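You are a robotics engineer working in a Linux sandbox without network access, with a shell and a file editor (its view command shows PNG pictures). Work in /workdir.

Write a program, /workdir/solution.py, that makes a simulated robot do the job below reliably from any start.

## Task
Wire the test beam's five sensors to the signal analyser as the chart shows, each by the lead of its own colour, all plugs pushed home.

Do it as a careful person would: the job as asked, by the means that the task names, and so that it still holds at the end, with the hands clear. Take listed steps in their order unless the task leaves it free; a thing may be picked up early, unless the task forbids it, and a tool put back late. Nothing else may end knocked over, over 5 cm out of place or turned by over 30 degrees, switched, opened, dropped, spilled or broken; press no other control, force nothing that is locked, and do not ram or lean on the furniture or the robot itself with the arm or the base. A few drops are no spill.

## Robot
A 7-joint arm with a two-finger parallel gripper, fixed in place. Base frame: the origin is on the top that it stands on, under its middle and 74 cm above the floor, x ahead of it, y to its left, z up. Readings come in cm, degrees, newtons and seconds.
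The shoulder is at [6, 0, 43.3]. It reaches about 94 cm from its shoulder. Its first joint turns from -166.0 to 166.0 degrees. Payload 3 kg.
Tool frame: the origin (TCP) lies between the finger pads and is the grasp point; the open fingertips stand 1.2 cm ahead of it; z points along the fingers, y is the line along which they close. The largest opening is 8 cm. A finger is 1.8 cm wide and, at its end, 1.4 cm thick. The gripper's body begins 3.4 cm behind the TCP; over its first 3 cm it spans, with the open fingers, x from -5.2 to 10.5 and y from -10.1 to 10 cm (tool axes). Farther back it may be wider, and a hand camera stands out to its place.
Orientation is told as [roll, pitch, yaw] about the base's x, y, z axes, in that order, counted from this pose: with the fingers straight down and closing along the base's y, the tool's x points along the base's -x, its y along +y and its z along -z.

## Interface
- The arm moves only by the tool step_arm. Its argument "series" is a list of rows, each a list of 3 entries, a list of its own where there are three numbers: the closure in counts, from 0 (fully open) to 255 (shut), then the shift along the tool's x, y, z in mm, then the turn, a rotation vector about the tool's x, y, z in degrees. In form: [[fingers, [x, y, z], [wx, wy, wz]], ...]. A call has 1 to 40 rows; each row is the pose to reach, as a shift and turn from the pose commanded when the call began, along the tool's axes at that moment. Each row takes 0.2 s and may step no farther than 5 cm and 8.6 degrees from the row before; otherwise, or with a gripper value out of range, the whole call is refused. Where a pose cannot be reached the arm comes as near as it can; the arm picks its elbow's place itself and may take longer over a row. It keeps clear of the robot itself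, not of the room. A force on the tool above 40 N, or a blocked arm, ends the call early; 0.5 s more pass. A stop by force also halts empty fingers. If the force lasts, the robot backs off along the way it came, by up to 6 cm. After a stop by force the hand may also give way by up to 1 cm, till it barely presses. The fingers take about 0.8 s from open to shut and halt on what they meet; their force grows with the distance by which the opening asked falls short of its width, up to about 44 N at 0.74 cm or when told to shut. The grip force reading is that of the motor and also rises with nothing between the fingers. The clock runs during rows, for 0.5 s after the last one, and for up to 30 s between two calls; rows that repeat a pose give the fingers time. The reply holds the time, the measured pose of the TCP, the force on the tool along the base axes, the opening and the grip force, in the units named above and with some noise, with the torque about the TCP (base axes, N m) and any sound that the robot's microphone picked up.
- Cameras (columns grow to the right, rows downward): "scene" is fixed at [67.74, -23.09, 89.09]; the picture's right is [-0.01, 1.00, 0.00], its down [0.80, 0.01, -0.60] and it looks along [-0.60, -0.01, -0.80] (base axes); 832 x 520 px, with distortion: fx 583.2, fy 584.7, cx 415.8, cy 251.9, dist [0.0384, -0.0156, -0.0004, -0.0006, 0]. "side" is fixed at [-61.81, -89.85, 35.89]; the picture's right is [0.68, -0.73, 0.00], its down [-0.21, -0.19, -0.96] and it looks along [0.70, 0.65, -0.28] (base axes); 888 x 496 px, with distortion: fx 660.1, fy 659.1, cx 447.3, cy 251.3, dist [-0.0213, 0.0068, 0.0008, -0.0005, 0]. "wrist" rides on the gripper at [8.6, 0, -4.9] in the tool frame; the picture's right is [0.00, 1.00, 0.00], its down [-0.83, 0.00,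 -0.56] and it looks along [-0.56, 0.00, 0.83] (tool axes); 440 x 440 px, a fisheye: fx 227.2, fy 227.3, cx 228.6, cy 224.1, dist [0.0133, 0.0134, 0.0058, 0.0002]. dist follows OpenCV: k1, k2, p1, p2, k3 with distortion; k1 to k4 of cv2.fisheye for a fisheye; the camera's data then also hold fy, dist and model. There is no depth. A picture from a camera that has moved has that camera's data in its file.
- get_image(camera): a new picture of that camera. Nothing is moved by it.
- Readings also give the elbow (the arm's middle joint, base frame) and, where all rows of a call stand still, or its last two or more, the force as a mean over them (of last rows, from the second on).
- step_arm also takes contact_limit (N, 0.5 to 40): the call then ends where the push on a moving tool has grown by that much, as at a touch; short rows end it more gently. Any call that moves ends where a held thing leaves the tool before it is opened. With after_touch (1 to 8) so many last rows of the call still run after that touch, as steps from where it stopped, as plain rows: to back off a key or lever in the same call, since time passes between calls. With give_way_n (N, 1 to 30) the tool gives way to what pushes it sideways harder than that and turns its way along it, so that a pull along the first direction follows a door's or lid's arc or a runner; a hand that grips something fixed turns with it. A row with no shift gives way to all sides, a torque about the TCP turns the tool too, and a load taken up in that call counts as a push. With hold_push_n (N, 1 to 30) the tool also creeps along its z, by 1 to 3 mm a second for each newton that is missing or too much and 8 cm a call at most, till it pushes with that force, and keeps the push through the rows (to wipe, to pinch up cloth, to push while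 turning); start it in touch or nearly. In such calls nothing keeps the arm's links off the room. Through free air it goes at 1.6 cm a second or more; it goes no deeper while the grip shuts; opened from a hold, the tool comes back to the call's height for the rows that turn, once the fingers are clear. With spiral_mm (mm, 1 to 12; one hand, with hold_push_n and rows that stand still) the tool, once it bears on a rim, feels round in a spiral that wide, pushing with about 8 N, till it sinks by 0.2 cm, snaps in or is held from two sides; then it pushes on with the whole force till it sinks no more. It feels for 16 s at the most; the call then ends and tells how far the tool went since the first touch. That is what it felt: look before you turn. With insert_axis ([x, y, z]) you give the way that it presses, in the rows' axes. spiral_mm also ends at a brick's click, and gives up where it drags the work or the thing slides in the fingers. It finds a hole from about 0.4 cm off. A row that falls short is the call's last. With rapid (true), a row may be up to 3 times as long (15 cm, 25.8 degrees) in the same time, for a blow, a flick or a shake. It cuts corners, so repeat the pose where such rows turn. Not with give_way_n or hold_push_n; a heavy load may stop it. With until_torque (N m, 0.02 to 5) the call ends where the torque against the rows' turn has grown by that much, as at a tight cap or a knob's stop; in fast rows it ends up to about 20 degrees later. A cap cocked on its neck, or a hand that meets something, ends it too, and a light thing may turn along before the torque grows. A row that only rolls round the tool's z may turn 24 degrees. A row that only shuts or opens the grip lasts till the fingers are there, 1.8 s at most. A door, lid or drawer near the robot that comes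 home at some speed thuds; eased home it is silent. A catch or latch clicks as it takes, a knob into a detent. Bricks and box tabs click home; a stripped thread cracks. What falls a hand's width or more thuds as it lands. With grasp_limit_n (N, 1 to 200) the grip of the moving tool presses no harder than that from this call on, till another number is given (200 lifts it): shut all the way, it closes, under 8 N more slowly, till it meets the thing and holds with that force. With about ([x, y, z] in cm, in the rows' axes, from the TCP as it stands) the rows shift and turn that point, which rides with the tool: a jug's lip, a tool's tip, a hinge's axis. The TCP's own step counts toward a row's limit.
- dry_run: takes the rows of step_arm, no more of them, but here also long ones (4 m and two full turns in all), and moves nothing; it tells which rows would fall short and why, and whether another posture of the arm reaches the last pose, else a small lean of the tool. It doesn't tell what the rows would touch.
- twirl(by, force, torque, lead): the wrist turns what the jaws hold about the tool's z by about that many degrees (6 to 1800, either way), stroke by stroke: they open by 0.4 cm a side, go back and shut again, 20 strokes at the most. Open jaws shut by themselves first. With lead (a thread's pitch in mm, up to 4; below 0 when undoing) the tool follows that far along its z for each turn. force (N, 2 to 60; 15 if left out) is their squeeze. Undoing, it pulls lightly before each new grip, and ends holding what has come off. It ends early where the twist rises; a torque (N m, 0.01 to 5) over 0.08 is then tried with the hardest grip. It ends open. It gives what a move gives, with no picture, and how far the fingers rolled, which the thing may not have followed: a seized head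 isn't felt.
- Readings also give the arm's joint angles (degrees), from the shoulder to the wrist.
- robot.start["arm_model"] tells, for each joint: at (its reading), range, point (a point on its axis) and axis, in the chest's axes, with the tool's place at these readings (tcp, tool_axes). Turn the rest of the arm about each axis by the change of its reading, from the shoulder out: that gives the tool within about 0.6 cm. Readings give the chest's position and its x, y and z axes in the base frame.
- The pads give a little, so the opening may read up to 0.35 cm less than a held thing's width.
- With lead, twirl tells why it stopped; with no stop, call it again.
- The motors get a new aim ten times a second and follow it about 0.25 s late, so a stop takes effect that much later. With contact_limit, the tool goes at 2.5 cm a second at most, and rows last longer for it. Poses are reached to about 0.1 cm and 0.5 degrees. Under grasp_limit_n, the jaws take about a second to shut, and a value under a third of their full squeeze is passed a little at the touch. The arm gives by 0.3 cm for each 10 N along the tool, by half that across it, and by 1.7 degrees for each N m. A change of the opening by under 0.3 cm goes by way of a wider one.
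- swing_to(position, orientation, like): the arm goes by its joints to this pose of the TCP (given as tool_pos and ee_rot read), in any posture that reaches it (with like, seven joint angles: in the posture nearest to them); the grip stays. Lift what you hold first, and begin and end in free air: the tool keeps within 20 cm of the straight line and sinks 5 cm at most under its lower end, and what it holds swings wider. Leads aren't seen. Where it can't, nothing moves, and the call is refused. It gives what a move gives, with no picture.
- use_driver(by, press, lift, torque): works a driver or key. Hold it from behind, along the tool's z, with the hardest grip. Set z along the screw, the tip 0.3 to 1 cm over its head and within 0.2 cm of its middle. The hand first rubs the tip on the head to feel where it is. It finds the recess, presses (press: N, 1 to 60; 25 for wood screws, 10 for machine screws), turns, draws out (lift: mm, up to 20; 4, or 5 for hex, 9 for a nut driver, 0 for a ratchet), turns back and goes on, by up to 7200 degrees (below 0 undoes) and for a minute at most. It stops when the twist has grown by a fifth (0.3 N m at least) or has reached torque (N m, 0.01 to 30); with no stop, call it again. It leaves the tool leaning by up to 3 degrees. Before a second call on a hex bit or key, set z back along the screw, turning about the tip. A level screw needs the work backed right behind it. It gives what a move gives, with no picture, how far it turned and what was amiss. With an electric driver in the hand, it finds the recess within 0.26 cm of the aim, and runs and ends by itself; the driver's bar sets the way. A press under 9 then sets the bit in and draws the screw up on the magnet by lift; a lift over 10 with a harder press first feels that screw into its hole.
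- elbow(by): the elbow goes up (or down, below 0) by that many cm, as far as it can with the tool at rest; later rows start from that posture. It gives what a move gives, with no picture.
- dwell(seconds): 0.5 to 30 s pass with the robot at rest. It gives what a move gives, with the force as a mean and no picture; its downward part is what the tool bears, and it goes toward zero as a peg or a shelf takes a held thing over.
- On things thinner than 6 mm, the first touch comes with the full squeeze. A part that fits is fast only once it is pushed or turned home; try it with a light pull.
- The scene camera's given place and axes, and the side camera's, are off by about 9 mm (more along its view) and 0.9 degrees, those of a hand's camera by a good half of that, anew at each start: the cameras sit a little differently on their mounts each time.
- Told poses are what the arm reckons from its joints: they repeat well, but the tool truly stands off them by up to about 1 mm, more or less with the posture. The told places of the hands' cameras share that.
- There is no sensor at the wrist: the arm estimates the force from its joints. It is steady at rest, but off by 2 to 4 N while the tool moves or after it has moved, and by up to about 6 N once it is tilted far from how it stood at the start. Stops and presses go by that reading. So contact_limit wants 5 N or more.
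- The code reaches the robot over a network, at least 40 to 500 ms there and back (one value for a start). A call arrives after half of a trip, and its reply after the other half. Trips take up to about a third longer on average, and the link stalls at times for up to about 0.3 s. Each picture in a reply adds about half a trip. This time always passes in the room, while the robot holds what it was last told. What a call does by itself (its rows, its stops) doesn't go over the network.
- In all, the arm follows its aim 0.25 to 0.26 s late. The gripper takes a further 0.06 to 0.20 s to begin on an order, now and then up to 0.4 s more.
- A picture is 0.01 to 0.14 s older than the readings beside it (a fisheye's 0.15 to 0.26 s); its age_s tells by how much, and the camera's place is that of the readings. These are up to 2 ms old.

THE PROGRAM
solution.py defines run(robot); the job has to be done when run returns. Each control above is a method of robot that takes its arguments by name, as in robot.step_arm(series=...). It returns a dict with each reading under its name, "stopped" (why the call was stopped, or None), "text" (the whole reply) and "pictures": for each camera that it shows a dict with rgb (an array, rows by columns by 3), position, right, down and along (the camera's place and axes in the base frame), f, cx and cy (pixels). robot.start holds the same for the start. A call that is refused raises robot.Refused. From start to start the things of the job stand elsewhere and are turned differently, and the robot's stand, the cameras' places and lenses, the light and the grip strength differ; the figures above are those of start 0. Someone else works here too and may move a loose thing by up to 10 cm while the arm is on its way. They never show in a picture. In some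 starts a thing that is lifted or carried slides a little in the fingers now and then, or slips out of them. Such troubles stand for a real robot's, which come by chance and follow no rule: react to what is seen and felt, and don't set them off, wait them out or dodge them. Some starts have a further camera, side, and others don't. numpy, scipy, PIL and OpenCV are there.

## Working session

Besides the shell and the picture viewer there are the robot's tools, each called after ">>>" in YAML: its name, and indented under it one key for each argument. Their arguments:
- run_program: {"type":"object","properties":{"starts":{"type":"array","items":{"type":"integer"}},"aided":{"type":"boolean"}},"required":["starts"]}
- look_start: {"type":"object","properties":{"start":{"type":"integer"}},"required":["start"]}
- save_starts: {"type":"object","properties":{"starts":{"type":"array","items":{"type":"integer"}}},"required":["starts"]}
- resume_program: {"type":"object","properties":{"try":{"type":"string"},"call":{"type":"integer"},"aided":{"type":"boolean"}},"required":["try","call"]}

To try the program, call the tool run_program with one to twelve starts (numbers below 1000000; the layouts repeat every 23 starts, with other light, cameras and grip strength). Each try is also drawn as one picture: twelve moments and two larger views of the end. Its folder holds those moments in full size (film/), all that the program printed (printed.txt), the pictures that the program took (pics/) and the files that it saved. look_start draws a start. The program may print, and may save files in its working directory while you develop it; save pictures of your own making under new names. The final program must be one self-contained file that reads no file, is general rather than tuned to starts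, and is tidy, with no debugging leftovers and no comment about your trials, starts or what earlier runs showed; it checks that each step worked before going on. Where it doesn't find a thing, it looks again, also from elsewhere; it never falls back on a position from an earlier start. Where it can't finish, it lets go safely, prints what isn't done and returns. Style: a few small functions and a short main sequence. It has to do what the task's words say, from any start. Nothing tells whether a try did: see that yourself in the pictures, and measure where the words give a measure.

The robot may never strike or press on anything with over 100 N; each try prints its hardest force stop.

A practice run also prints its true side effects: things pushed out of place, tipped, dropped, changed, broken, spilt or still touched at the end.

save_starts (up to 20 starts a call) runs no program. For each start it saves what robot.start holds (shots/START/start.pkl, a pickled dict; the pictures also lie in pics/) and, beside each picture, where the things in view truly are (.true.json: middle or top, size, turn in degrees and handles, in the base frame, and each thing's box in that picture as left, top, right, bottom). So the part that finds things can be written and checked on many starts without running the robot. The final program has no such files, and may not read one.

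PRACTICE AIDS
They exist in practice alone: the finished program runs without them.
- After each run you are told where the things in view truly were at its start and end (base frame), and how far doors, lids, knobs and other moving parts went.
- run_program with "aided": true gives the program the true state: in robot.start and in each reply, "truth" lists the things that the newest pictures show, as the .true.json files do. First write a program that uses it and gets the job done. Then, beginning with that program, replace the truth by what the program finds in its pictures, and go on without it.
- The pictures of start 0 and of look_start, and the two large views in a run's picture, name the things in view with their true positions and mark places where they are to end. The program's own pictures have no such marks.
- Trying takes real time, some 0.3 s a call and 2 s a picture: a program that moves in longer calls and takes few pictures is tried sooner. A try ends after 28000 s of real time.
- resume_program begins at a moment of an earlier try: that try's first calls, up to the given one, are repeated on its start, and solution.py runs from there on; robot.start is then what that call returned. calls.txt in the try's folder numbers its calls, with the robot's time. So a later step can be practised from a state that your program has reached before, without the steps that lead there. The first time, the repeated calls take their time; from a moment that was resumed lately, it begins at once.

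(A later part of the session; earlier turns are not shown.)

```bash
cd /workdir && ls && cmp solution.py final_036.py && echo same; diff -r src src_036 && echo srcsame; cat src/h_job.py
```

```text
arm0.py
base.py
d1.py
d10.py
d11.py
d12.py
d13.py
d14.py
d15.py
d16.py
d17.py
d18.py
d19.py
d2.py
d20.py
d3.py
d4.py
d5.py
d6.py
d7.py
d8.py
d9.py
dev.py
ds.pkl
ds.py
e1.py
ed.py
ev.pkl
ev.py
exp
exp.sh
fin.py
final_036.py
hand.py
held.pkl
held2.pkl
k1.py
k10.py
k11.py
k2.py
k3.py
k4.py
k5.py
k6.py
k7.py
k8.py
k9.py
land.py
land2.py
lay.pkl
lay.py
m1.py
m2.py
m3.py
mk.sh
mont.py
mv.py
pics
q1.py
q10.py
q11.py
q2.py
q3.py
q4.py
q5.py
q6.py
q7.py
q8.py
q9.py
res.py
resp.pkl
rod
runs
shots
sm.sh
solution.py
src
src_014
src_016
src_021
src_025
src_026
src_027
src_029
src_036
src_direct
src_old
start0
t1.py
t2.py
t3.py
t_stand.py
tru.pkl
v
v1.py
v10.py
v11.py
v12.py
v13.py
v14.py
v15.py
v16.py
v2.py
v3.py
v4.py
v5.py
v6.py
v7.py
v8.py
v9.py
same
srcsame


# ---------------------------------------------------------------- picking a plug up

TILT = 45
OPENING = 2.1
GRIP_POINT = -.65
SAFE_HEIGHT = 18
# Ways to grip a lying plug, as (yaw, tilt, roll). A slanted grasp is fit for plugging in; the others only move it.
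SLANTED = [(yaw, TILT, 0) for yaw in (0, 10, -10, 20, -20, 30, -30, 40, -40)]
UPRIGHT = [(flip + yaw, tilt, roll) for roll, yaw, tilt, flip in
           product((0, 10, -10), (0, 20, -20, 40, -40, 60, -60), (0, 20, -20), (0, 180))]


def opening(yaw):
    return OPENING + 2.6 * abs(np.sin(np.radians(yaw)))


def grasp_pose(plug, yaw=0, tilt=TILT, roll=0):
    """The hand round the body of a plug (x, y, azimuth) that lies on the table, fingertips just over it."""
    pose = hand_pose(np.r_[plug[:2], 0] + GRIP_POINT * heading(plug[2]), plug[2] + yaw, tilt, roll)
    fingertips = np.array(list(product((-1, 1), (-1, 1), [1]))) * [.9, opening(yaw) / 2 + 1.2, 1.2]
    height = .11 - (fingertips @ hand_axes(pose).T)[:, 2].min()
    sideways = (height - PLUG_RADIUS) * np.tan(np.radians(roll)) * heading(pose[3] - 90)
    return shifted(pose, height * UP + sideways - .21 * tilt / TILT * heading(pose[3]))


def over(grasp):
    return shifted(grasp, 5.5 * UP - 3.5 * grasp[4] / TILT * heading(grasp[3]))


def at_height(pose, height):
    return np.r_[pose[:2], height, pose[3:]]


def grasp_room(grasp, boxes):
    if not 100 < winding(grasp) < 335:
        return -1
    return min(hand_clearance(pose, boxes) for pose in (grasp, shifted(grasp, 2 * UP), over(grasp)))


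def finger_room(bench, view, plug, style):
    """The sideways shift of a grasp that keeps the fingertips off other things, and how much is still under them."""
    grasp = grasp_pose(plug, *style)
    ahead, side = heading(grasp[3]), heading(grasp[3] - 90)
    along, across = grid(np.arange(-.8, 1.25, .1), np.arange(-4.5, 4.51, .05)).transpose(2, 0, 1)
    points = np.r_[grasp[:2], .5] + along[..., None] * ahead + across[..., None] * side
    foreign = np.abs((points[..., :2] - plug[:2]) @ heading(plug[2] + 90)[:2]) > PLUG_RADIUS + .25
    clutter = (bench.clutter(view, points) * foreign).mean(0)
    shifts = np.arange(-.3, .31, .05)
    under = np.array([clutter[abs(abs(across[0] - shift) - opening(style[0]) / 2 - .75) < .8].mean()
                      for shift in shifts])
    best = np.argmin(under + .1 * abs(shifts))
    return shifts[best] * side, under[best]


def twin_on_left(plug, plugs):
    """Held by such a plug, a lead hangs with a twist that can make its other end land on its pin."""
    return any(.5 < (other[:2] - plug[:2]) @ heading(plug[2] + 90)[:2] < 7 for other, _ in plugs)


def fitting_style(plug, styles, boxes, room=.8):
    return next((style for style in styles if grasp_room(grasp_pose(plug, *style), boxes) > room), None)


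def grasp_options(bench, view, plugs):
    """(plug, style) for those of the plugs that the hand can get at, the best first."""
    options = []
    for plug, score in plugs:
        style = fitting_style(plug, SLANTED + UPRIGHT, bench.boxes())
        if style:
            cost = (10 * finger_room(bench, view, plug, style)[1] + 30 * max(.76 - score, 0) + 2 * bench.misses(plug)
                    + (abs(style[0]) / 10 if style in SLANTED else 5) + 2.5 * twin_on_left(plug, plugs))
            options.append((cost, plug, style))
    log('options', options)
    return [option[1:] for option in sorted(options, key=lambda option: option[0])]


def come_over(arm, pose):
    arm.move(at_height(pose, max(min(arm.place[2], SAFE_HEIGHT), pose[2])), pose, ease=3)


def set_down(arm, pose):
    """Lowers the fingertips to the pose unless something is under them; gives how far above it they stopped."""
    arm.move(shifted(pose, 1.8 * UP), ease=3)
    arm.glide(pose, step=.12, contact_limit=7)
    log('down', arm.place[2] - pose[2], arm.reply['stopped'])
    return arm.place[2] - pose[2]


def flatten(bench, plug, style):
    """Presses the cable down just behind a plug, since a stiff lead can prop its plug up on the pin."""
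    arm, press = bench.arm, shifted(grasp_pose(plug, *style), .45 * UP - 3.5 * heading(plug[2]))
    if hand_clearance(press, bench.boxes()) > .8:
        arm.aim_fingers(0)
        arm.move(at_height(press, SAFE_HEIGHT), shifted(press, 7 * UP + 2 * heading(plug[2])), ease=3)
        arm.glide(shifted(press, 1.2 * UP), step=.5, contact_limit=9)
        arm.glide(press, step=.15, contact_limit=7)
        log('flattened', arm.place - press[:3])
        arm.move(shifted(arm.pose, 4 * UP))


def rake(bench, view, colour, plug):
    """Pushes the cable of a plug that the fingers cannot get round aside, so that the plug comes to lie freer."""
    arm, boxes, strokes = bench.arm, bench.boxes(), []
    places = PlugFinder(view, colour, bench.table_tint).cable(plug, 16)[3:]
    for (far, place), side in product(enumerate(places), (90, -90)):
        way = heading(place[2] + side)
        tips, goal = np.r_[place[:2], .3] - 2.1 * way, plug + 5 * way
        under, ahead = level_grid(tips, 1.2, .2), level_grid(np.r_[plug[:2], .5] + 3 * way, 1.8, .2)
        cost = (5 * bench.clutter(view, under).mean() + 6 * bench.clutter(view, ahead).mean() + far / 30
                + (goal[0] < -8) + (bench.room_at(goal) < 7))
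        for facing in (0, 180, 90, -90):
            start = hand_pose(tips + 1.02 * UP, place[2] + side + facing, 0)
            if min(grasp_room(start, boxes), grasp_room(shifted(start, 7 * way), boxes)) > .8:
                strokes.append((cost, start, 7 * way))
    if strokes:
        _, start, stroke = min(strokes, key=lambda stroke: stroke[0])
        log('rake', plug, start, stroke)
        arm.aim_fingers(0)
        come_over(arm, over(start))
        set_down(arm, start)
        arm.glide(shifted(arm.pose, stroke), step=.5, contact_limit=12)
        arm.move(over(arm.pose))


def pick_up(bench, colour, plug, style):
    """Takes a close look at the plug and lifts it; gives how far it lies from the TCP, or None if it is hemmed in."""
    arm, watch = bench.arm, over(grasp_pose(plug, *style))
    arm.aim_fingers(opening(style[0]))
    come_over(arm, watch)
    view = arm.look()
    plug, score = PlugFinder(view, colour, bench.table_tint).near(plug, 1.6)
    style = fitting_style(plug, SLANTED * (style in SLANTED) + [style], bench.boxes(), .4)
    log('close', plug, score, style)
    if score < .55 or not style or abs(wrap(plug[2] + style[0] - watch[3])) > 35:
        raise Trouble(f'the {colour} plug is not where it was')
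    grasp = shifted(grasp_pose(plug, *style), finger_room(bench, view, plug, style)[0])
    arm.aim_fingers(opening(style[0]))
    height = set_down(arm, grasp)
    if height > .9:
        arm.move(over(grasp))
        return None
    arm.set_fingers(0)
    log('gripped', height, arm.width)
    bench.held = style, max(height, 0)
    arm.move(over(grasp))
    if style not in SLANTED or height > .4 or not 1.15 < arm.width < 1.4:
        raise Trouble(f'the {colour} plug is not held well')
    return PLUG_RADIUS - grasp[2] - height


def take_plug(bench, colour, failures):
    """Picks a loose plug of the lead up; gives how far it lies from the TCP."""
    view, plugs = bench.loose_plugs(colour)
    options = grasp_options(bench, view, plugs)
    plug, style = options[0] if options else (plugs[0][0], None)
    bench.missed.append(plug)
    if style and (failures or any(bench.seated(colour))):
        flatten(bench, plug, style)
    drop = pick_up(bench, colour, plug, style) if style else None
    if drop is None:
        rake(bench, view, colour, plug)
        raise Trouble(f'the {colour} plug was hemmed in')
    bench.missed.clear()
    return drop


def free_spot(bench, colour, style=SLANTED[0], ignored=None):
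    """A clear place (x, y, azimuth) for a plug whose lead runs from there to its channel with little slack."""
    socket, boxes = bench.analyser.socket(bench.channels[colour]), bench.boxes()

    def cost(spot):
        return (100 * bench.crowding(spot, ignored) + .7 * max(3 - spot[0], 0) + max(-57 - spot[1], 0)
                + abs(spot[2] - 220) / 15 + abs(np.linalg.norm(spot[:2] - socket[:2]) - 32) / 8
                + 10 * (min(grasp_room(grasp_pose(spot, *way), boxes) for way in {SLANTED[0], style}) < 3))

    return min((np.r_[(socket + reach * heading(azimuth))[:2], azimuth]
                for reach, azimuth in product(range(26, 37, 2), range(195, 246, 5))), key=cost)


def lay_down(bench, colour):
    """Puts the plug that the hand holds on a clear place."""
    arm, (style, height) = bench.arm, bench.held
    spot = free_spot(bench, colour, style)
    grasp = shifted(grasp_pose(spot, *style), height * UP)
    arm.move(at_height(shifted(grasp, -6 * heading(spot[2])), SAFE_HEIGHT), shifted(grasp, 3 * UP), ease=3)
    arm.glide(grasp, step=.2, contact_limit=7)
    arm.set_fingers(arm.width + 1.2)
    arm.move(over(grasp))


# ---------------------------------------------------------------- carrying it

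HANGING_HEIGHT = 52
# How a hanging lead is laid down: how far its upper end is past the place for the lower one, its height, the tilt
LANDING = [(-7, 48, -15), (-4, 43, -15), (5, 40, -20), (12, 35, -30)]
# The way round a lead's first plug: the place as counted from its socket, the azimuth, the tilt, the roll
ROUND = [([-11, -22, 16], 240, 25, -15), ([7, -18, 18], 245, 20, -22), ([9, -4, 18], 255, 10, -25),
         ([7, 9, 18], 290, -25, -15)]
# That way goes on till it is this far from the first plug, which draws the slack out
SNUG = 33


def outward_at(place, tilt=TILT - 90):
    """The hand at a place, turned as far outwards as the last joint allows."""
    return hand_pose(place, min(azimuth_of(place) + 372, 345), tilt)


def lift(arm):
    """Lifts a lead clear; one that trails towards the table's edge is drawn inwards, lest it tips another over it."""
    start = unwound(arm.pose)
    least, most = [7 if start[3] < 78 else -4, -60], [10, -43 if start[3] > 200 else -37]
    middle = np.clip(start[:2] - 14 * heading(start[3])[:2], least, most)
    arm.move(hand_pose([*middle, HANGING_HEIGHT], min(start[3], 200), min(start[4], 20)), step=2.5, ease=6)


def lay_out(bench, colour, above):
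    """Turns the hand round with the lead hanging, and lays the far end on a clear place on the way to a socket."""
    arm, spot = bench.arm, free_spot(bench, colour, ignored=colour)
    log('spot', spot)
    lift(arm)
    ways = [outward_at(np.r_[spot[:2], height] - past * heading(spot[2]), tilt) for past, height, tilt in LANDING]
    ways = [shifted(pose, 3.5 * heading(pose[3])) for pose in ways]
    arm.move(at_height(ways[0], HANGING_HEIGHT - 2), step=2, ease=6)
    arm.move(*ways[1:], step=1.5, ease=4)
    arm.move(at_height(shifted(above, 4 * heading(spot[2])), 24), above, step=2, ease=4)


def clear_of(boxes, pose):
    """The pose, drawn towards the robot as far as the chart asks for."""
    drawn = (shifted(pose, [-back, 0, 0]) for back in range(9))
    return next((pose for pose in drawn if hand_clearance(pose, boxes) > .5), pose)


def way_round(bench, colour):
    first = bench.analyser.socket(bench.channels[colour]) * [1, 1, 0]
    return [clear_of(bench.boxes(), hand_pose(first + place, *angles)) for place, *angles in ROUND]


def lead_round(bench, colour, above):
    """Takes the second plug round the first one, so that the slack comes to lie on the side away from the robot."""
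    arm, way = bench.arm, way_round(bench, colour)
    far = bench.analyser.socket(bench.channels[colour])[1] + SNUG
    beyond = [hand_pose([above[0] + 5, far, above[2]], 350, TILT - 90)] if far > above[1] + 1 else []
    last = [clear_of(bench.boxes(), pose) for pose in beyond + [shifted(above, [6, 0, 0])]]
    arm.move(at_height(arm.pose, 11), *way[:2], step=2.5, ease=3)
    arm.raise_elbow()
    arm.move(*way[2:], *last, above, step=2.5, ease=3)


def come_back(arm):
    """Brings the hand up and, from the rows of sockets, back over the open table."""
    pose = arm.pose
    if pose[0] > 15 and pose[4] < -30:
        arm.move(at_height(pose, max(pose[2], 26)), outward_at([21, min(pose[1], -24), 27]),
                 outward_at([14, -41, 26]), ease=3)
    elif pose[2] < SAFE_HEIGHT - 2:
        arm.move(at_height(pose, SAFE_HEIGHT))


# ---------------------------------------------------------------- plugging it in

PIN_AHEAD = 2.3 - GRIP_POINT + .21
PIN_DEPTH = .95
# Ways of the pin's tip to a socket, as (away from the robot, along the row, up, lean); leaning keeps the hand's body
# off the other plugs and the chart. A cable that runs over the socket would be caught under the plug: a shove hooks it
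# behind a sensor, a nudge holds it aside, a wipe moves a slack one.
STRAIGHT = [(0, 0, 1.2, 0)]
SHOVE = [(4.6, -2, 1, 25), (4.6, -2, -.9, 25), (2, -2, -.9, 12), (-2.2, -2, -.9, 12), (-2.2, -2, -1.4, 12),
         (-.9, -2, -1.4, 12), (0, -2, -1, 12), (0, -2, .3, 0), (0, 0, .3, 0)]
NUDGES = [[(x, 0, 1, lean), (x, 0, .05, lean), (0, 0, .05, 0)] for x, lean in ((3.2, 20), (-2, 0))]
WIPES = [[(x, y, 1, 0), (x, y, .05, 0), (-x, -y, .05, 0), (0, 0, .05, 0)]
         for x, y in ((2.2, 0), (0, 2), (-2.2, 0), (0, -2))]


def plugging_pose(tip, azimuth, drop, lean=0):
    """The hand with the pin's tip at a place; the plug's axis is `drop` from the TCP."""
    place = tip + PIN_AHEAD * heading(azimuth, 90 + lean) - drop * heading(azimuth, lean)
    return hand_pose(place, azimuth, TILT - 90 + lean)


def waiting_pose(bench, row, index, drop):
    """The hand high over a socket: square to the row, unless the chart or other plugs would be in its way."""
    boxes = bench.boxes()

    def merit(azimuth):
        pose = shifted(plugging_pose(row.socket(index), azimuth, drop), -PIN_DEPTH * UP)
        return (min(hand_clearance(pose, boxes), .5) - abs(azimuth - square) / 100
                - max(wrap(azimuth - azimuth_of(pose)) - 45, 0) / 10)

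    square = row.pose[3] + 90
    azimuth = max(square + np.arange(-35, 36, 5), key=merit)
    log('azimuth', azimuth - square, merit(azimuth))
    return shifted(plugging_pose(row.socket(index), azimuth, drop), 8.5 * UP - 1.5 * heading(azimuth))


def aim(bench, row, index, drop):
    """Looks down at the socket; gives the view and the socket's place."""
    arm = bench.arm
    view = arm.look()
    if row.follow(view):
        arm.move(waiting_pose(bench, row, index, drop), ease=3)
        view = arm.look()
    socket = row.spot(view, index, .6, EMPTY)
    log('socket', row.socket(index), None if socket is None else socket - row.socket(index), arm.width)
    return view, row.socket(index) if socket is None else socket


def grasp_error(arm, view, drop, trust):
    """How much farther than planned the held plug sticks out and its tip lies towards the camera, and its swivel."""
    axes = unit([[1, 0, 1], [0, 1, 0], [1, 0, -1]]) @ arm.axes.T
    along, _, towards, swivel = fit_held_plug(view, arm.place + drop * axes[2], axes, trust)
    cos, sin, _ = heading(swivel)
    log('error', along, towards, swivel)
    return (SHOULDER + along) * cos - towards * sin - SHOULDER, (TIP + along) * sin + towards * cos, swivel


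def approach(arm, row, socket, drop, way):
    """Takes the pin along a way to the socket; where it meets something, it comes straight from above instead."""
    azimuth, axes = arm.pose[3], turn((row.pose[3] + 90) * UP)
    poses = [plugging_pose(socket + axes @ place, azimuth, drop, lean) for *place, lean in way]
    above = plugging_pose(socket + 1.2 * UP, azimuth, drop)
    arm.move(at_height(poses[0], above[2] + 1.8), ease=3)
    if not arm.glide(*poses, step=.4, contact_limit=9):
        log('met', arm.place - above[:3], arm.reply['text'][-300:] if not arm.reply['stopped'] else '')
        arm.glide(at_height(arm.pose, above[2]), above, step=.4, contact_limit=20)


def push_home(arm, touch, feel):
    """Pushes the pin down, and tells whether it landed on the rim; there it can feel round for the hole."""
    arm.heard('snap')
    arm.glide(shifted(touch, -(PIN_DEPTH + 1) * UP), step=.15, contact_limit=17)
    log('pushed', arm.place - touch[:3], arm.reply['force'], 'snap' in arm.sounds)
    on_rim = 'snap' not in arm.sounds and abs(arm.place[2] - touch[2] + .15) < .25
    if on_rim and feel:
        arm.glide(shifted(arm.pose, .2 * UP), contact_limit=15)
        arm.stand(2, hold_push_n=16, spiral_mm=4.5, insert_axis=(-UP @ arm.axes).tolist())
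        log('spiral', arm.place - touch[:3], 'snap' in arm.sounds)
    return on_rim


def beside(seat):
    """The hand drawn back from a plug that stands in its socket."""
    return shifted(seat, 4.5 * UP + 2.8 * heading(seat[3]))


def ways_to(bench, row, index):
    """The ways to try, one after the other; the leads of the other sensors run over the last two."""
    crossed = {row.count - 1: [SHOVE, SHOVE], row.count - 2: NUDGES[:1]}.get(index, []) if row is bench.beam else []
    return crossed + [STRAIGHT] + NUDGES + WIPES


def plug_in(bench, row, index, drop):
    """Pushes the plug that is held over the socket home, and lets go. One that stops short has a cable under it."""
    arm, (view, socket) = bench.arm, aim(bench, row, index, drop)
    if 'pop' in arm.sounds:
        raise Trouble('a plug came out on the way')
    ways, misses = ways_to(bench, row, index), 0
    out, _, swivel = grasp_error(arm, view, drop, 15)
    while ways and misses < 4 and abs(swivel) < 14 and arm.width > 1:
        touch = plugging_pose(socket + out * UP, arm.pose[3], drop)
        approach(arm, row, socket + out * UP, drop, ways[0])
        log('out', out)
        on_rim = push_home(arm, touch, feel=misses > 0)
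        if arm.heard('snap') and (touch[2] - arm.place[2] > PIN_DEPTH - .1 or len(ways) == 1):
            row.filled[index] = shifted(arm.pose, -row.socket(index)), drop
            arm.set_fingers(OPENING + .5)
            return arm.move(beside(arm.pose))
        log('stuck', ways[0][0])
        arm.glide(at_height(arm.pose, touch[2] + 3), step=.3)
        out, aside, swivel = grasp_error(arm, arm.look(), drop, 1)
        if on_rim:
            drop, misses = drop + .85 * aside * (abs(aside) > .3), misses + 1
        if not on_rim or misses > 1:
            ways.pop(0)
    raise Trouble('a plug did not go into its socket')


def seat_pose(row, index, angle=0):
    """The hand as it was when this plug went in, turned about the plug."""
    offset, _ = row.filled[index]
    return hand_pose(row.socket(index) + turn(angle * UP) @ offset[:3], offset[3] + angle, *offset[4:])


def reach_for(arm, seat):
    arm.aim_fingers(OPENING + .5)
    arm.go_home()
    arm.move(outward_at([14, -41, 26]), outward_at([21, min(seat[1], -24), 27]), at_height(beside(seat), 26),
             beside(seat), ease=3)
    arm.move(seat, step=.4, contact_limit=10)


def pull_out(bench, row, index):
    """Takes a seated plug as it was held when it went in; gives how far it lies from the TCP."""
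    arm, (_, drop) = bench.arm, row.filled[index]
    reach_for(arm, seat_pose(row, index))
    arm.set_fingers(0)
    bench.held = SLANTED[0], 0
    arm.glide(shifted(arm.pose, 2.5 * UP), step=.25)
    if arm.heard('pop'):
        del row.filled[index]
    if index in row.filled or arm.width < 1:
        arm.set_fingers(OPENING + .5)
        raise Trouble('a plug could not be taken out again')
    come_back(arm)
    return drop


def untwist(bench, row, index):
    """Swivels a seated plug against the twist that makes its lead bow out towards the robot."""
    arm, (first, middle, last) = bench.arm, (seat_pose(row, index, angle) for angle in (-12, 0, 12))
    reach_for(arm, middle)
    for _ in range(5):
        arm.move(first, contact_limit=12)
        arm.set_fingers(0)
        arm.glide(middle, last, contact_limit=15)
        arm.set_fingers(OPENING + .5)
    arm.move(middle, beside(middle))


# ---------------------------------------------------------------- the job

ATTEMPTS = 16


def plug_next_end(bench, colour, failures):
    """Plugs the lead into its channel or, after that, its sensor; begins anew where it cannot go on."""
    (channel, sensor), (in_channel, in_sensor) = bench.ends(colour), bench.seated(colour)
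    if in_sensor or in_channel and failures > 3:
        drop, in_channel = pull_out(bench, *(sensor if in_sensor else channel)), False
    else:
        drop = take_plug(bench, colour, failures)
    carry, socket = (lead_round, sensor) if in_channel else (lay_out, channel)
    carry(bench, colour, waiting_pose(bench, *socket, drop))
    plug_in(bench, *socket, drop)


def free_hand(bench, colour):
    """Lays down whatever the hand still holds, and brings it back over the table."""
    arm = bench.arm
    if arm.closure == 255 and arm.width > .2:
        if bench.seated(colour)[0] and arm.place[0] > 15 and arm.place[2] > 5:
            arm.move(at_height(arm.pose, 19), *way_round(bench, colour)[::-1], step=2.5, ease=3)
        come_back(arm)
        lay_down(bench, colour)
    come_back(arm)


def let_go(bench):
    """Lets go of whatever is in the hand, as low down as it gets."""
    arm = bench.arm
    if arm.closure == 255 and arm.width > .2:
        arm.glide(at_height(arm.pose, 1.5), step=.5, contact_limit=7)
    arm.set_fingers(OPENING + .5)
    arm.glide(at_height(arm.pose, max(arm.place[2], 24)), step=1, contact_limit=20)


def withdraw(bench):
    bench.arm.move(at_height(HOME, 30), ease=2)


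def attempt(bench, step, *arguments):
    """Tells whether the step worked."""
    try:
        step(bench, *arguments)
    except (Trouble, bench.arm.robot.Refused) as trouble:
        log('TROUBLE', step.__name__, trouble)
        print(f'A step did not work: {trouble}.')
        return False
    return True


def unwired(bench):
    """The leads that are not in at both ends, from the first channel on, since each is led round the ones before it."""
    return [colour for colour in sorted(bench.channels, key=bench.channels.get) if not all(bench.seated(colour))]


def wire(bench):
    left, failures = dict.fromkeys(bench.channels, ATTEMPTS), dict.fromkeys(bench.channels, 0)
    while colour := next((colour for colour in unwired(bench) if left[colour]), None):
        left[colour] -= 1
        log('===', colour, failures[colour])
        failures[colour] = 0 if attempt(bench, plug_next_end, colour, failures[colour]) else failures[colour] + 1
        if not attempt(bench, free_hand, colour):
            attempt(bench, let_go)
        snap(bench, 'after')
        if bench.arm.heard('pop') or not unwired(bench):
            attempt(bench, Bench.inspect)


def clear_plate(bench):
    """Leaves no lead lying against the robot."""
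    for _ in range(3):
        if bench.on_plate and not unwired(bench):
            attempt(bench, untwist, *bench.ends(bench.on_plate)[1])
            attempt(bench, free_hand, bench.on_plate)
            snap(bench, 'after')
            attempt(bench, Bench.inspect)
            wire(bench)


def report(bench):
    if bench.on_plate:
        print(f'The {bench.on_plate} lead may still touch the robot.')
    print(f'Not wired: {", ".join(unwired(bench))}.' if unwired(bench) else 'All five sensors are wired.')


def run(robot):
    bench = Bench(Arm(robot))
    if any(attempt(bench, Bench.survey, ROW_VIEWS[first:] + ROW_VIEWS[:first]) for first in range(len(ROW_VIEWS))):
        wire(bench)
        clear_plate(bench)
        report(bench)
    else:
        print('Nothing is wired: the sockets or the chart could not be made out.')
    attempt(bench, withdraw)
    snap(bench, 'end')
```

```bash
cd /workdir && cat exp/e45.py; cat res.py; cat ed.py; cat fin.py; cat runs/037_start2023/printed.txt; cat runs/036_start2003/printed.txt; ls runs/037_start2023/pics | sed -n 1,200p | tr '\n' ' '
```

```text
def run(robot):
    b, v = resumed(robot, [0, 1, 2, 3, 5], range(5), 173)
    b.inspect()
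    clear_plate(b)
    withdraw(b); snap(b, 'end')
# res.py expfile run:call ... -> solution.py for resumed experiments
import sys,re,glob,ast,numpy as np
S={}
for a in sys.argv[2:]:
    r,n,*v=a.split(':'); n=int(n); L=open(f'runs/{r}/log.txt').read().split('\n')
    base=r
    while not any('survey' in x for x in L): base=open(f'runs/{base}/base').read().strip(); L=open(f'runs/{base}/log.txt').read().split('\n')
    l=[x for x in L if 'survey' in x][0]; vals=[[float(y) for y in x.split()] for x in re.findall(r'\[([-\d\. ]+)\]',l)]
    m=[x for x in open(f'runs/{r}/moves.txt') if int(x.split()[0])<=n][-1]; pos=ast.literal_eval(re.findall(r'\[[^\]]*\]',m)[0])
    S[tuple(pos)]=(vals,v)
code='\nSTATES = '+repr(S)+'''
def resumed(robot, channels, sensors, closure):
    key = min(STATES, key=lambda k: np.linalg.norm(np.subtract(k, robot.start['tool_pos'])))
    (mount, ana, beam, chart), variant = STATES[key]
    b = Bench(Arm(robot)); b.arm.mount[:] = mount; b.analyser.pose, b.beam.pose, b.chart = map(np.array, (ana, beam, chart))
    b.channels = {'red': 1, 'yellow': 2, 'green': 0, 'blue': 5, 'white': 3}; b.sensors = {'red': 0, 'yellow': 1, 'green': 2, 'blue': 3, 'white': 4}
    for row, idx in ((b.analyser, channels), (b.beam, sensors)):
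        for i in idx: row.filled[i] = shifted(plugging_pose(np.zeros(3), 0, -.85), -1.08 * UP), -.85
    b.arm.closure = closure; b.held = SLANTED[0], 0
    return b, variant
'''
open('solution.py','w').write(''.join(open(f).read() for f in sorted(glob.glob('src/[a-y]_*.py')))+code+open(sys.argv[1]).read()+open('src/z_dev.py').read().replace('LIMIT = 1500','LIMIT = 1200'))
ast.parse(open('solution.py').read()); print(S)
def sub(f,a,b):
    f='/workdir/src/'+f; t=open(f).read(); assert t.count(a)==1,(f,a,t.count(a)); open(f,'w').write(t.replace(a,b))
def between(f,a,b,new):
    f='/workdir/src/'+f; t=open(f).read(); i=t.index(a); j=t.index(b,i); open(f,'w').write(t[:i]+new+t[j:])
# final build: the sources without the development hooks
import glob,re,ast
t=''.join(open(f).read() for f in sorted(glob.glob('src/[a-y]_*.py')))
t=''.join(l for l in t.splitlines(True) if not re.match(r'\s*(log|snap)\(',l))
ast.parse(t); assert not re.search(r'(?<![\w.])(log|snap)\((?!red|blue)',t)
open('solution.py','w').write(t); print(len(t.splitlines()),'lines; longest',max(map(len,t.splitlines())))
A step did not work: the white plug was hemmed in.
A step did not work: a plug did not go into its socket.
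A step did not work: the white plug is not where it was.
A step did not work: the white plug is not held well.
A step did not work: the white plug is not held well.
All five sensors are wired.
A step did not work: the white plug was hemmed in.
A step did not work: a plug did not go into its socket.
A step did not work: the blue plug is not held well.
All five sensors are wired.
000_scene.json 000_scene.png 000_side.json 000_side.png 000_wrist.json 000_wrist.png 006_wrist.json 006_wrist.png 010_wrist.json 010_wrist.png 013_wrist.json 013_wrist.png 017_wrist.json 017_wrist.png 021_wrist.json 021_wrist.png 025_wrist.json 025_wrist.png 029_wrist.json 029_wrist.png 033_wrist.json 033_wrist.png 048_wrist.json 048_wrist.png 062_wrist.json 062_wrist.png 071_wrist.json 071_wrist.png 083_wrist.json 083_wrist.png 094_wrist.json 094_wrist.png 097_wrist.json 097_wrist.png 110_wrist.json 110_wrist.png 122_wrist.json 122_wrist.png 130_wrist.json 130_wrist.png 141_wrist.json 141_wrist.png 152_wrist.json 152_wrist.png 155_wrist.json 155_wrist.png 167_wrist.json 167_wrist.png 177_wrist.json 177_wrist.png 181_wrist.json 181_wrist.png 191_wrist.json 191_wrist.png 202_wrist.json 202_wrist.png 205_wrist.json 205_wrist.png 219_wrist.json 219_wrist.png 227_wrist.json 227_wrist.png 238_wrist.json 238_wrist.png 245_wrist.json 245_wrist.png 254_wrist.json 254_wrist.png 265_wrist.json 265_wrist.png 272_wrist.json 272_wrist.png 276_wrist.json 276_wrist.png 284_wrist.json 284_wrist.png 295_wrist.json 295_wrist.png 305_wrist.json 305_wrist.png 313_wrist.json 313_wrist.png 327_wrist.json 327_wrist.png 334_wrist.json 334_wrist.png 348_wrist.json 348_wrist.png 355_wrist.json 355_wrist.png 365_wrist.json 365_wrist.png 372_wrist.json 372_wrist.png 384_wrist.json 384_wrist.png 387_wrist.json 387_wrist.png 398_wrist.json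 398_wrist.png 408_wrist.json 408_wrist.png 416_wrist.json 416_wrist.png 425_wrist.json 425_wrist.png 434_wrist.json 434_wrist.png 438_wrist.json 438_wrist.png 
```

```bash
cd /workdir && cat src/b_*.py src/c_*.py | head -330; ls src
```

```text
# ---------------------------------------------------------------- sockets

# A socket looks rounder than this only while it is empty
EMPTY = .78


def round_marks(view, middle, half, radius):
    """Centres and roundness of the rings and discs on a level surface round `middle`."""
    step = radius / 10
    points = level_grid(middle, np.add(half, radius), step)
    gx, gy = np.gradient(blur(view.sample(points), .7), axis=(0, 1))
    xx, xy, yy = ((a * b).sum(2) for a, b in ((gx, gx), (gx, gy), (gy, gy)))
    damping = 1 / np.sqrt(xx + yy + 9)
    xx, xy, yy = xx * damping, xy * damping, yy * damping
    u, v = np.mgrid[-10:11, -10:11]
    disc, twice = (np.hypot(u, v) <= 10) * 1., 2 * np.arctan2(v, u)
    radial = correlate(xx - yy, disc * np.cos(twice)) + correlate(2 * xy, disc * np.sin(twice))
    lopsided = np.hypot(correlate(xx - yy, disc), correlate(2 * xy, disc))
    score = (radial - .5 * lopsided) / correlate(xx + yy + .5, disc)
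    marks = []
    for i, j in peaks(score[10:-10, 10:-10], 15, .65):
        window = np.s_[i:i + 21, j:j + 21]
        tensor = np.stack([xx[window], xy[window], xy[window], yy[window]], -1).reshape(-1, 2, 2)
        shift = meeting_point(tensor, np.column_stack([u.ravel(), v.ravel()]))
        marks.append((points[i + 10, j + 10] + step * np.r_[shift, 0], score[i + 10, j + 10]))
    return marks


def meeting_point(tensor, pixels):
    """Where the gradients of a round mark point; those of stray edges are given no weight."""
    strength = np.trace(tensor, axis1=1, axis2=2) + 1e-9
    across = strength[:, None, None] * np.eye(2) - tensor
    centre = np.zeros(2)
    for _ in range(5):
        arm = pixels - centre
        miss = np.einsum('ni,nij,nj->n', arm, across, arm) / strength
        weighted = across * (np.exp(-miss / 6) * (np.linalg.norm(arm, axis=1) < 9.5))[:, None, None]
        centre = np.linalg.solve(weighted.sum(0) + 1e-6 * np.eye(2), np.einsum('nij,nj->i', weighted, pixels))
    return centre


class Row:
    """A row of sockets; they count from the left as seen from the robot."""

    def __init__(self, count, pitch, top, mark_radius):
        self.count, self.pitch, self.top, self.mark_radius = count, pitch, top, mark_radius
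        self.pose = None
        self.filled = {}

    def socket(self, index):
        return self.pose[:3] + heading(self.pose[3]) * self.pitch * (index - (self.count - 1) / 2)

    def free(self):
        return [index for index in range(self.count) if index not in self.filled]

    def find(self, view, tolerance, apart_from=None):
        """The pose at which the view shows the whole pattern of the empty sockets, or None."""
        slots = np.array(self.free())
        if len(slots) < 2:
            return None
        height = self.top if self.pose is None else self.pose[2]
        marks = round_marks(view, np.r_[view.place[:2], height], 34, self.mark_radius)
        if apart_from:
            marks = [mark for mark in marks if np.linalg.norm(mark[0] - apart_from.pose[:3]) > 13]
        share = (slots - slots[0]) / np.ptp(slots)
        places = np.array([place for place, _ in marks])
        best, pose = EMPTY, None
        for first, last in combinations(sorted(places, key=lambda p: -p[1]), 2):
            if abs(np.linalg.norm(last - first) / np.ptp(slots) / self.pitch - 1) < tolerance:
                gaps = np.linalg.norm((first + np.outer(share, last - first))[:, None] - places, axis=2)
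                scores = [marks[gap.argmin()][1] * (gap.min() < .3) for gap in gaps]
                score = np.mean(scores) if len(slots) > 4 else min(scores)
                if score > best:
                    middle = first + (last - first) * ((self.count - 1) / 2 - slots[0]) / np.ptp(slots)
                    best, pose = score, np.r_[middle, azimuth_of(last - first)]
        return pose

    def follow(self, view):
        """Takes over the row's new pose if the view shows that it was moved, and tells whether it was."""
        in_place = [self.spot(view, index, .5, EMPTY) is not None for index in self.free()]
        pose = self.find(view, .05) if 2 * sum(in_place) < len(in_place) else None
        moved = (pose is not None and .5 < np.linalg.norm(pose[:2] - self.pose[:2]) < 13
                 and abs(wrap(pose[3] - self.pose[3])) < 45)
        if moved:
            log('MOVED', self.pose, pose)
            self.pose = pose
        return moved

    def spot(self, view, index, within, least=.65):
        """Where the view shows this socket to be empty, or None."""
        marks = round_marks(view, self.socket(index), within, self.mark_radius)
        place, score = max(marks, key=lambda mark: mark[1], default=(None, 0))
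        return place if score > least else None


def calibrate(mount, rows, sightings):
    """Fits the camera's seat and the rows' poses to (view, row, index, pixel) sightings."""
    def misses(values):
        mount[:] = values[:6]
        for row, pose in zip(rows, values[6:].reshape(-1, 4)):
            row.pose = pose
        errors = [view.pixels(row.socket(index)) - pixel for view, row, index, pixel in sightings]
        return np.concatenate(errors + [mount / 3, [3 * (row.pose[2] - row.top) for row in rows]])

    fit = least_squares(misses, np.concatenate([mount] + [row.pose for row in rows]), loss='soft_l1', f_scale=.5)
    return np.median(np.abs(misses(fit.x)))


# ---------------------------------------------------------------- colours and plugs

# log(red / green) and log(blue / green), less those of the table top
TINTS = {'red': (1.2, 0.), 'yellow': (.3, -.6), 'green': (-.5, -.4), 'blue': (-.25, .65), 'white': (.17, .11)}
PLUG_RADIUS = .7
# A plug along its axis, from its middle towards the pin: (from, to, radius)
CABLE, RELIEF, BODY, BARREL, PIN = (-4., -2.3, .2), (-2.3, -1.5, .35), (-1.5, 0., .7), (0., 1.3, .6), (1.3, 2.3, .2)


def tint(rgb):
    logs = np.log(np.asarray(rgb, np.float32) + 6)
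    return logs[..., [0, 2]] - logs[..., [1]]


def tint_gaps(tints):
    """How far each of the tints, counted from white, is from each of the colours."""
    return np.linalg.norm(np.array(tints)[:, None] + TINTS['white'] - list(TINTS.values()), axis=2)


def likeness(tints, colour):
    """How much of this colour, from 0 to 1, is in pixels with these tints."""
    size, full = np.linalg.norm(tints, axis=-1) + 1e-6, np.linalg.norm(TINTS[colour])
    along = tints @ unit(TINTS[colour])
    if colour == 'white':
        return (ramp(along, .02, .15) * ramp(size, .55, .35)).astype(np.float32)
    return (ramp(along, .1 * full, .85 * full) * ramp(along / size, .8, .92)).astype(np.float32)


def cover(s, t, parts):
    """The blurred outline of these parts of a plug, s along its axis and t across."""
    inside = np.max([np.minimum(np.minimum(s - a, b - s), r - abs(t)) for a, b, r in parts], axis=0)
    length = np.minimum(s - parts[0][0], parts[-1][1] - s)
    width = np.max([np.where((s >= a) & (s <= b), r - abs(t), -1) for a, b, r in parts], axis=0)
    return ramp(np.maximum(inside, np.minimum(length, width)), -.15, .15)


def agreement(samples, pattern):
    """The correlation of each row of samples with the pattern; faint ones count less."""
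    samples, pattern = samples - samples.mean(-1, keepdims=True), unit(pattern - pattern.mean())
    return samples @ pattern / np.sqrt((samples ** 2 + .01).sum(-1))


class PlugFinder:
    """Matches a plug's outline, lying level at the height z, with one colour of one view."""

    def __init__(self, view, colour, table_tint, z=PLUG_RADIUS):
        tints = tint(blur(view.rgb, .5)) - table_tint
        self.view, self.colour, self.z = view, colour, z
        own, grey = likeness(tints, colour), likeness(tints, 'white')
        if colour == 'white':
            red = np.ascontiguousarray(view.rgb[..., 0])
            brighter = np.log((blur(red, .5) + 6) / (cv2.medianBlur(red.astype(np.uint8), 61) + 6.))
            own = own * ramp(brighter, .15, .45).astype(np.float32)
        self.maps = np.dstack([own, grey])

    def around(self, poses, s, t):
        """The lead's colour and the metal's at places s along and t across each of the poses (x, y, azimuth)."""
        a = np.radians(poses[:, 2:])
        x, y = poses[:, :1] + s * np.cos(a) - t * np.sin(a), poses[:, 1:2] + s * np.sin(a) + t * np.cos(a)
        return np.moveaxis(self.view.sample(np.dstack([x, y, 0 * x + self.z]), self.maps), 2, 0)

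    def outline(self, poses, step=.1, side=0):
        """How well a plug's outline fits at each of the poses; what lies beside it on one side can be left out."""
        s, t = grid(np.arange(-3.2, 2.7, step), np.arange(-1.2, 1.21, step)).reshape(-1, 2).T
        s, t = s[side * t < .65], t[side * t < .65]
        own, grey = self.around(poses, s, t)
        plastic, metal = [CABLE, RELIEF, BODY], [BARREL, PIN]
        if self.colour == 'white':
            return (agreement(own, cover(s, t, plastic) + .4 * cover(s, t, metal))
                    + agreement(grey, cover(s, t, plastic + metal))) / 2
        return .75 * agreement(own, cover(s, t, plastic)) + .25 * agreement(grey, cover(s, t, metal))

    def runs_on(self, pose, end):
        """Whether a cable goes on from the plug's front (end 1) or its back (end -1), from 0 to 1."""
        ring = np.radians(np.arange(-110, 111, 5))
        return min(self.around(pose, end * (2.3 + reach * np.cos(ring)), reach * np.sin(ring))[0].max()
                   for reach in (.9, 1.3, 1.7))

    def score(self, pose):
        """The outline's fit; less for a body that is not filled, for a cable at the pin or for none at the back."""
        pose = pose[None]
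        fit = max(self.outline(pose, side=side)[0] - .05 * abs(side) for side in (-1, 0, 1))
        body = self.around(pose, *grid(np.arange(-1.3, -.1, .2), [-.45, .45]).reshape(-1, 2).T)[0].mean()
        backwards = ramp(self.runs_on(pose, 1), .1, .4) + ramp(self.runs_on(pose, -1), .3, .05)
        return fit - .3 * ramp(body, .6, .2) - .1 * backwards

    def near(self, place, reach):
        """The best pose near a place, and its score."""
        steps = np.arange(-reach, reach + .1, .4)
        poses = grid(place[0] + steps, place[1] + steps, np.arange(0, 360, 15)).reshape(-1, 3)
        rough = poses[self.outline(poses, .3).argmax()]
        turned = rough + np.r_[-heading(rough[2])[:2], 180]
        fits = [climb(self.outline, start, [.4, .4, 12], 4)[0] for start in (rough, turned)]
        return max(((pose, self.score(pose)) for pose in fits), key=lambda fit: fit[1])

    def cable(self, plug, length):
        """Poses 1 cm apart along the cable that runs out of a plug."""
        path = [np.r_[plug[:2] + RELIEF[0] * heading(plug[2])[:2], plug[2]]]
        for _ in range(length):
            azimuths = path[-1][2] + np.arange(-24, 25, 3)
            backwards = -np.array([heading(azimuth) for azimuth in azimuths])
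            probes = np.r_[path[-1][:2], .3] + backwards[:, None] * np.arange(.5, 2.1, .25)[:, None]
            best = np.argmax(self.view.sample(probes, self.maps)[..., 0].mean(1) - abs(azimuths - path[-1][2]) / 500)
            path.append(np.r_[path[-1][:2] + backwards[best, :2], azimuths[best]])
        return path

    def everywhere(self, middle, half):
        """The poses of the plugs in a rectangle with their scores, the likeliest first."""
        points = level_grid(np.r_[middle, self.z], half, .2)
        own = self.view.sample(points, self.maps)[..., 0]
        blobs = blur(own, 2) - blur(own, 7)
        spots = sorted(peaks(blobs, 9, .25), key=lambda index: -blobs[index])[:14]
        found = []
        for pose, score in sorted((self.near(points[index], 1.2) for index in spots), key=lambda fit: -fit[1]):
            if score > .55 and all(np.linalg.norm(pose[:2] - other[:2]) > 1.2 for other, _ in found):
                found.append((pose, score))
        return found


def rim(along, angles):
    """Points round a held plug, as (along it from the TCP, across it, towards the camera)."""
    return np.array([[along, 0, 0] + .665 * heading(90, 90 - angle) for angle in angles])


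SHOULDER, TIP = 2.12, 3.08
# The edges of a held plug, as (weight, points, axis that crosses them): the ends of its body, the near and the far
# half of the barrel's end, the pin's tip, the barrel's sides
HELD_EDGES = [(2, rim(-.565, range(-50, 51, 20)), 0), (2, rim(.875, range(-50, 51, 20)), 0),
              (1, rim(SHOULDER, (-60, -48, -35, 35, 48, 60)), 0),
              (1, rim(SHOULDER, (-145, -132, -120, 120, 132, 145)), 0),
              (2, np.array([[TIP - .24, 0, 0] + .24 * heading(angle) for angle in range(-45, 46, 15)]), 0),
              (1, np.linspace([1.35, -.665, 0], [2.05, -.665, 0], 6), 1),
              (1, np.linspace([1.35, .665, 0], [2.05, .665, 0], 6), 1)]


def fit_held_plug(view, origin, axes, trust):
    """A held plug's shifts along the axes, and its swivel; the more trust in the grasp, the more they have to show."""
    image = np.log(blur(view.rgb, .5) + 12)

    def score(poses):
        cos, sin = np.cos(np.radians(poses[:, 3:])), np.sin(np.radians(poses[:, 3:]))
        total = -trust * poses ** 2 @ [.05, 0, .3, .0004]
        for weight, points, crossing in HELD_EDGES:
            along, across, towards = (points[:, k] + poses[:, [k]] for k in range(3))
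            places = origin + np.dstack([along * cos - towards * sin, across, along * sin + towards * cos]) @ axes
            before, behind = (view.sample(places + step * axes[crossing], image) for step in (-.03, .03))
            total = total + weight * np.linalg.norm((behind - before).mean(1) / 2.4, axis=1) ** .5
        return total

    poses = grid(np.arange(-.72, .61, .06), [-.1, 0, .1], np.arange(-.6, .8, .15), range(-25, 26, 5)).reshape(-1, 4)
    starts = poses[np.argsort(-score(poses))[:3]]
    return max((climb(score, start, [.06, .06, .15, 4], 3) for start in starts), key=lambda fit: fit[1])[0]
a_geo.py
b_sock.py
c_plug.py
d_chart.py
e_arm.py
f_room.py
g_bench.py
h_job.py
z_dev.py
```

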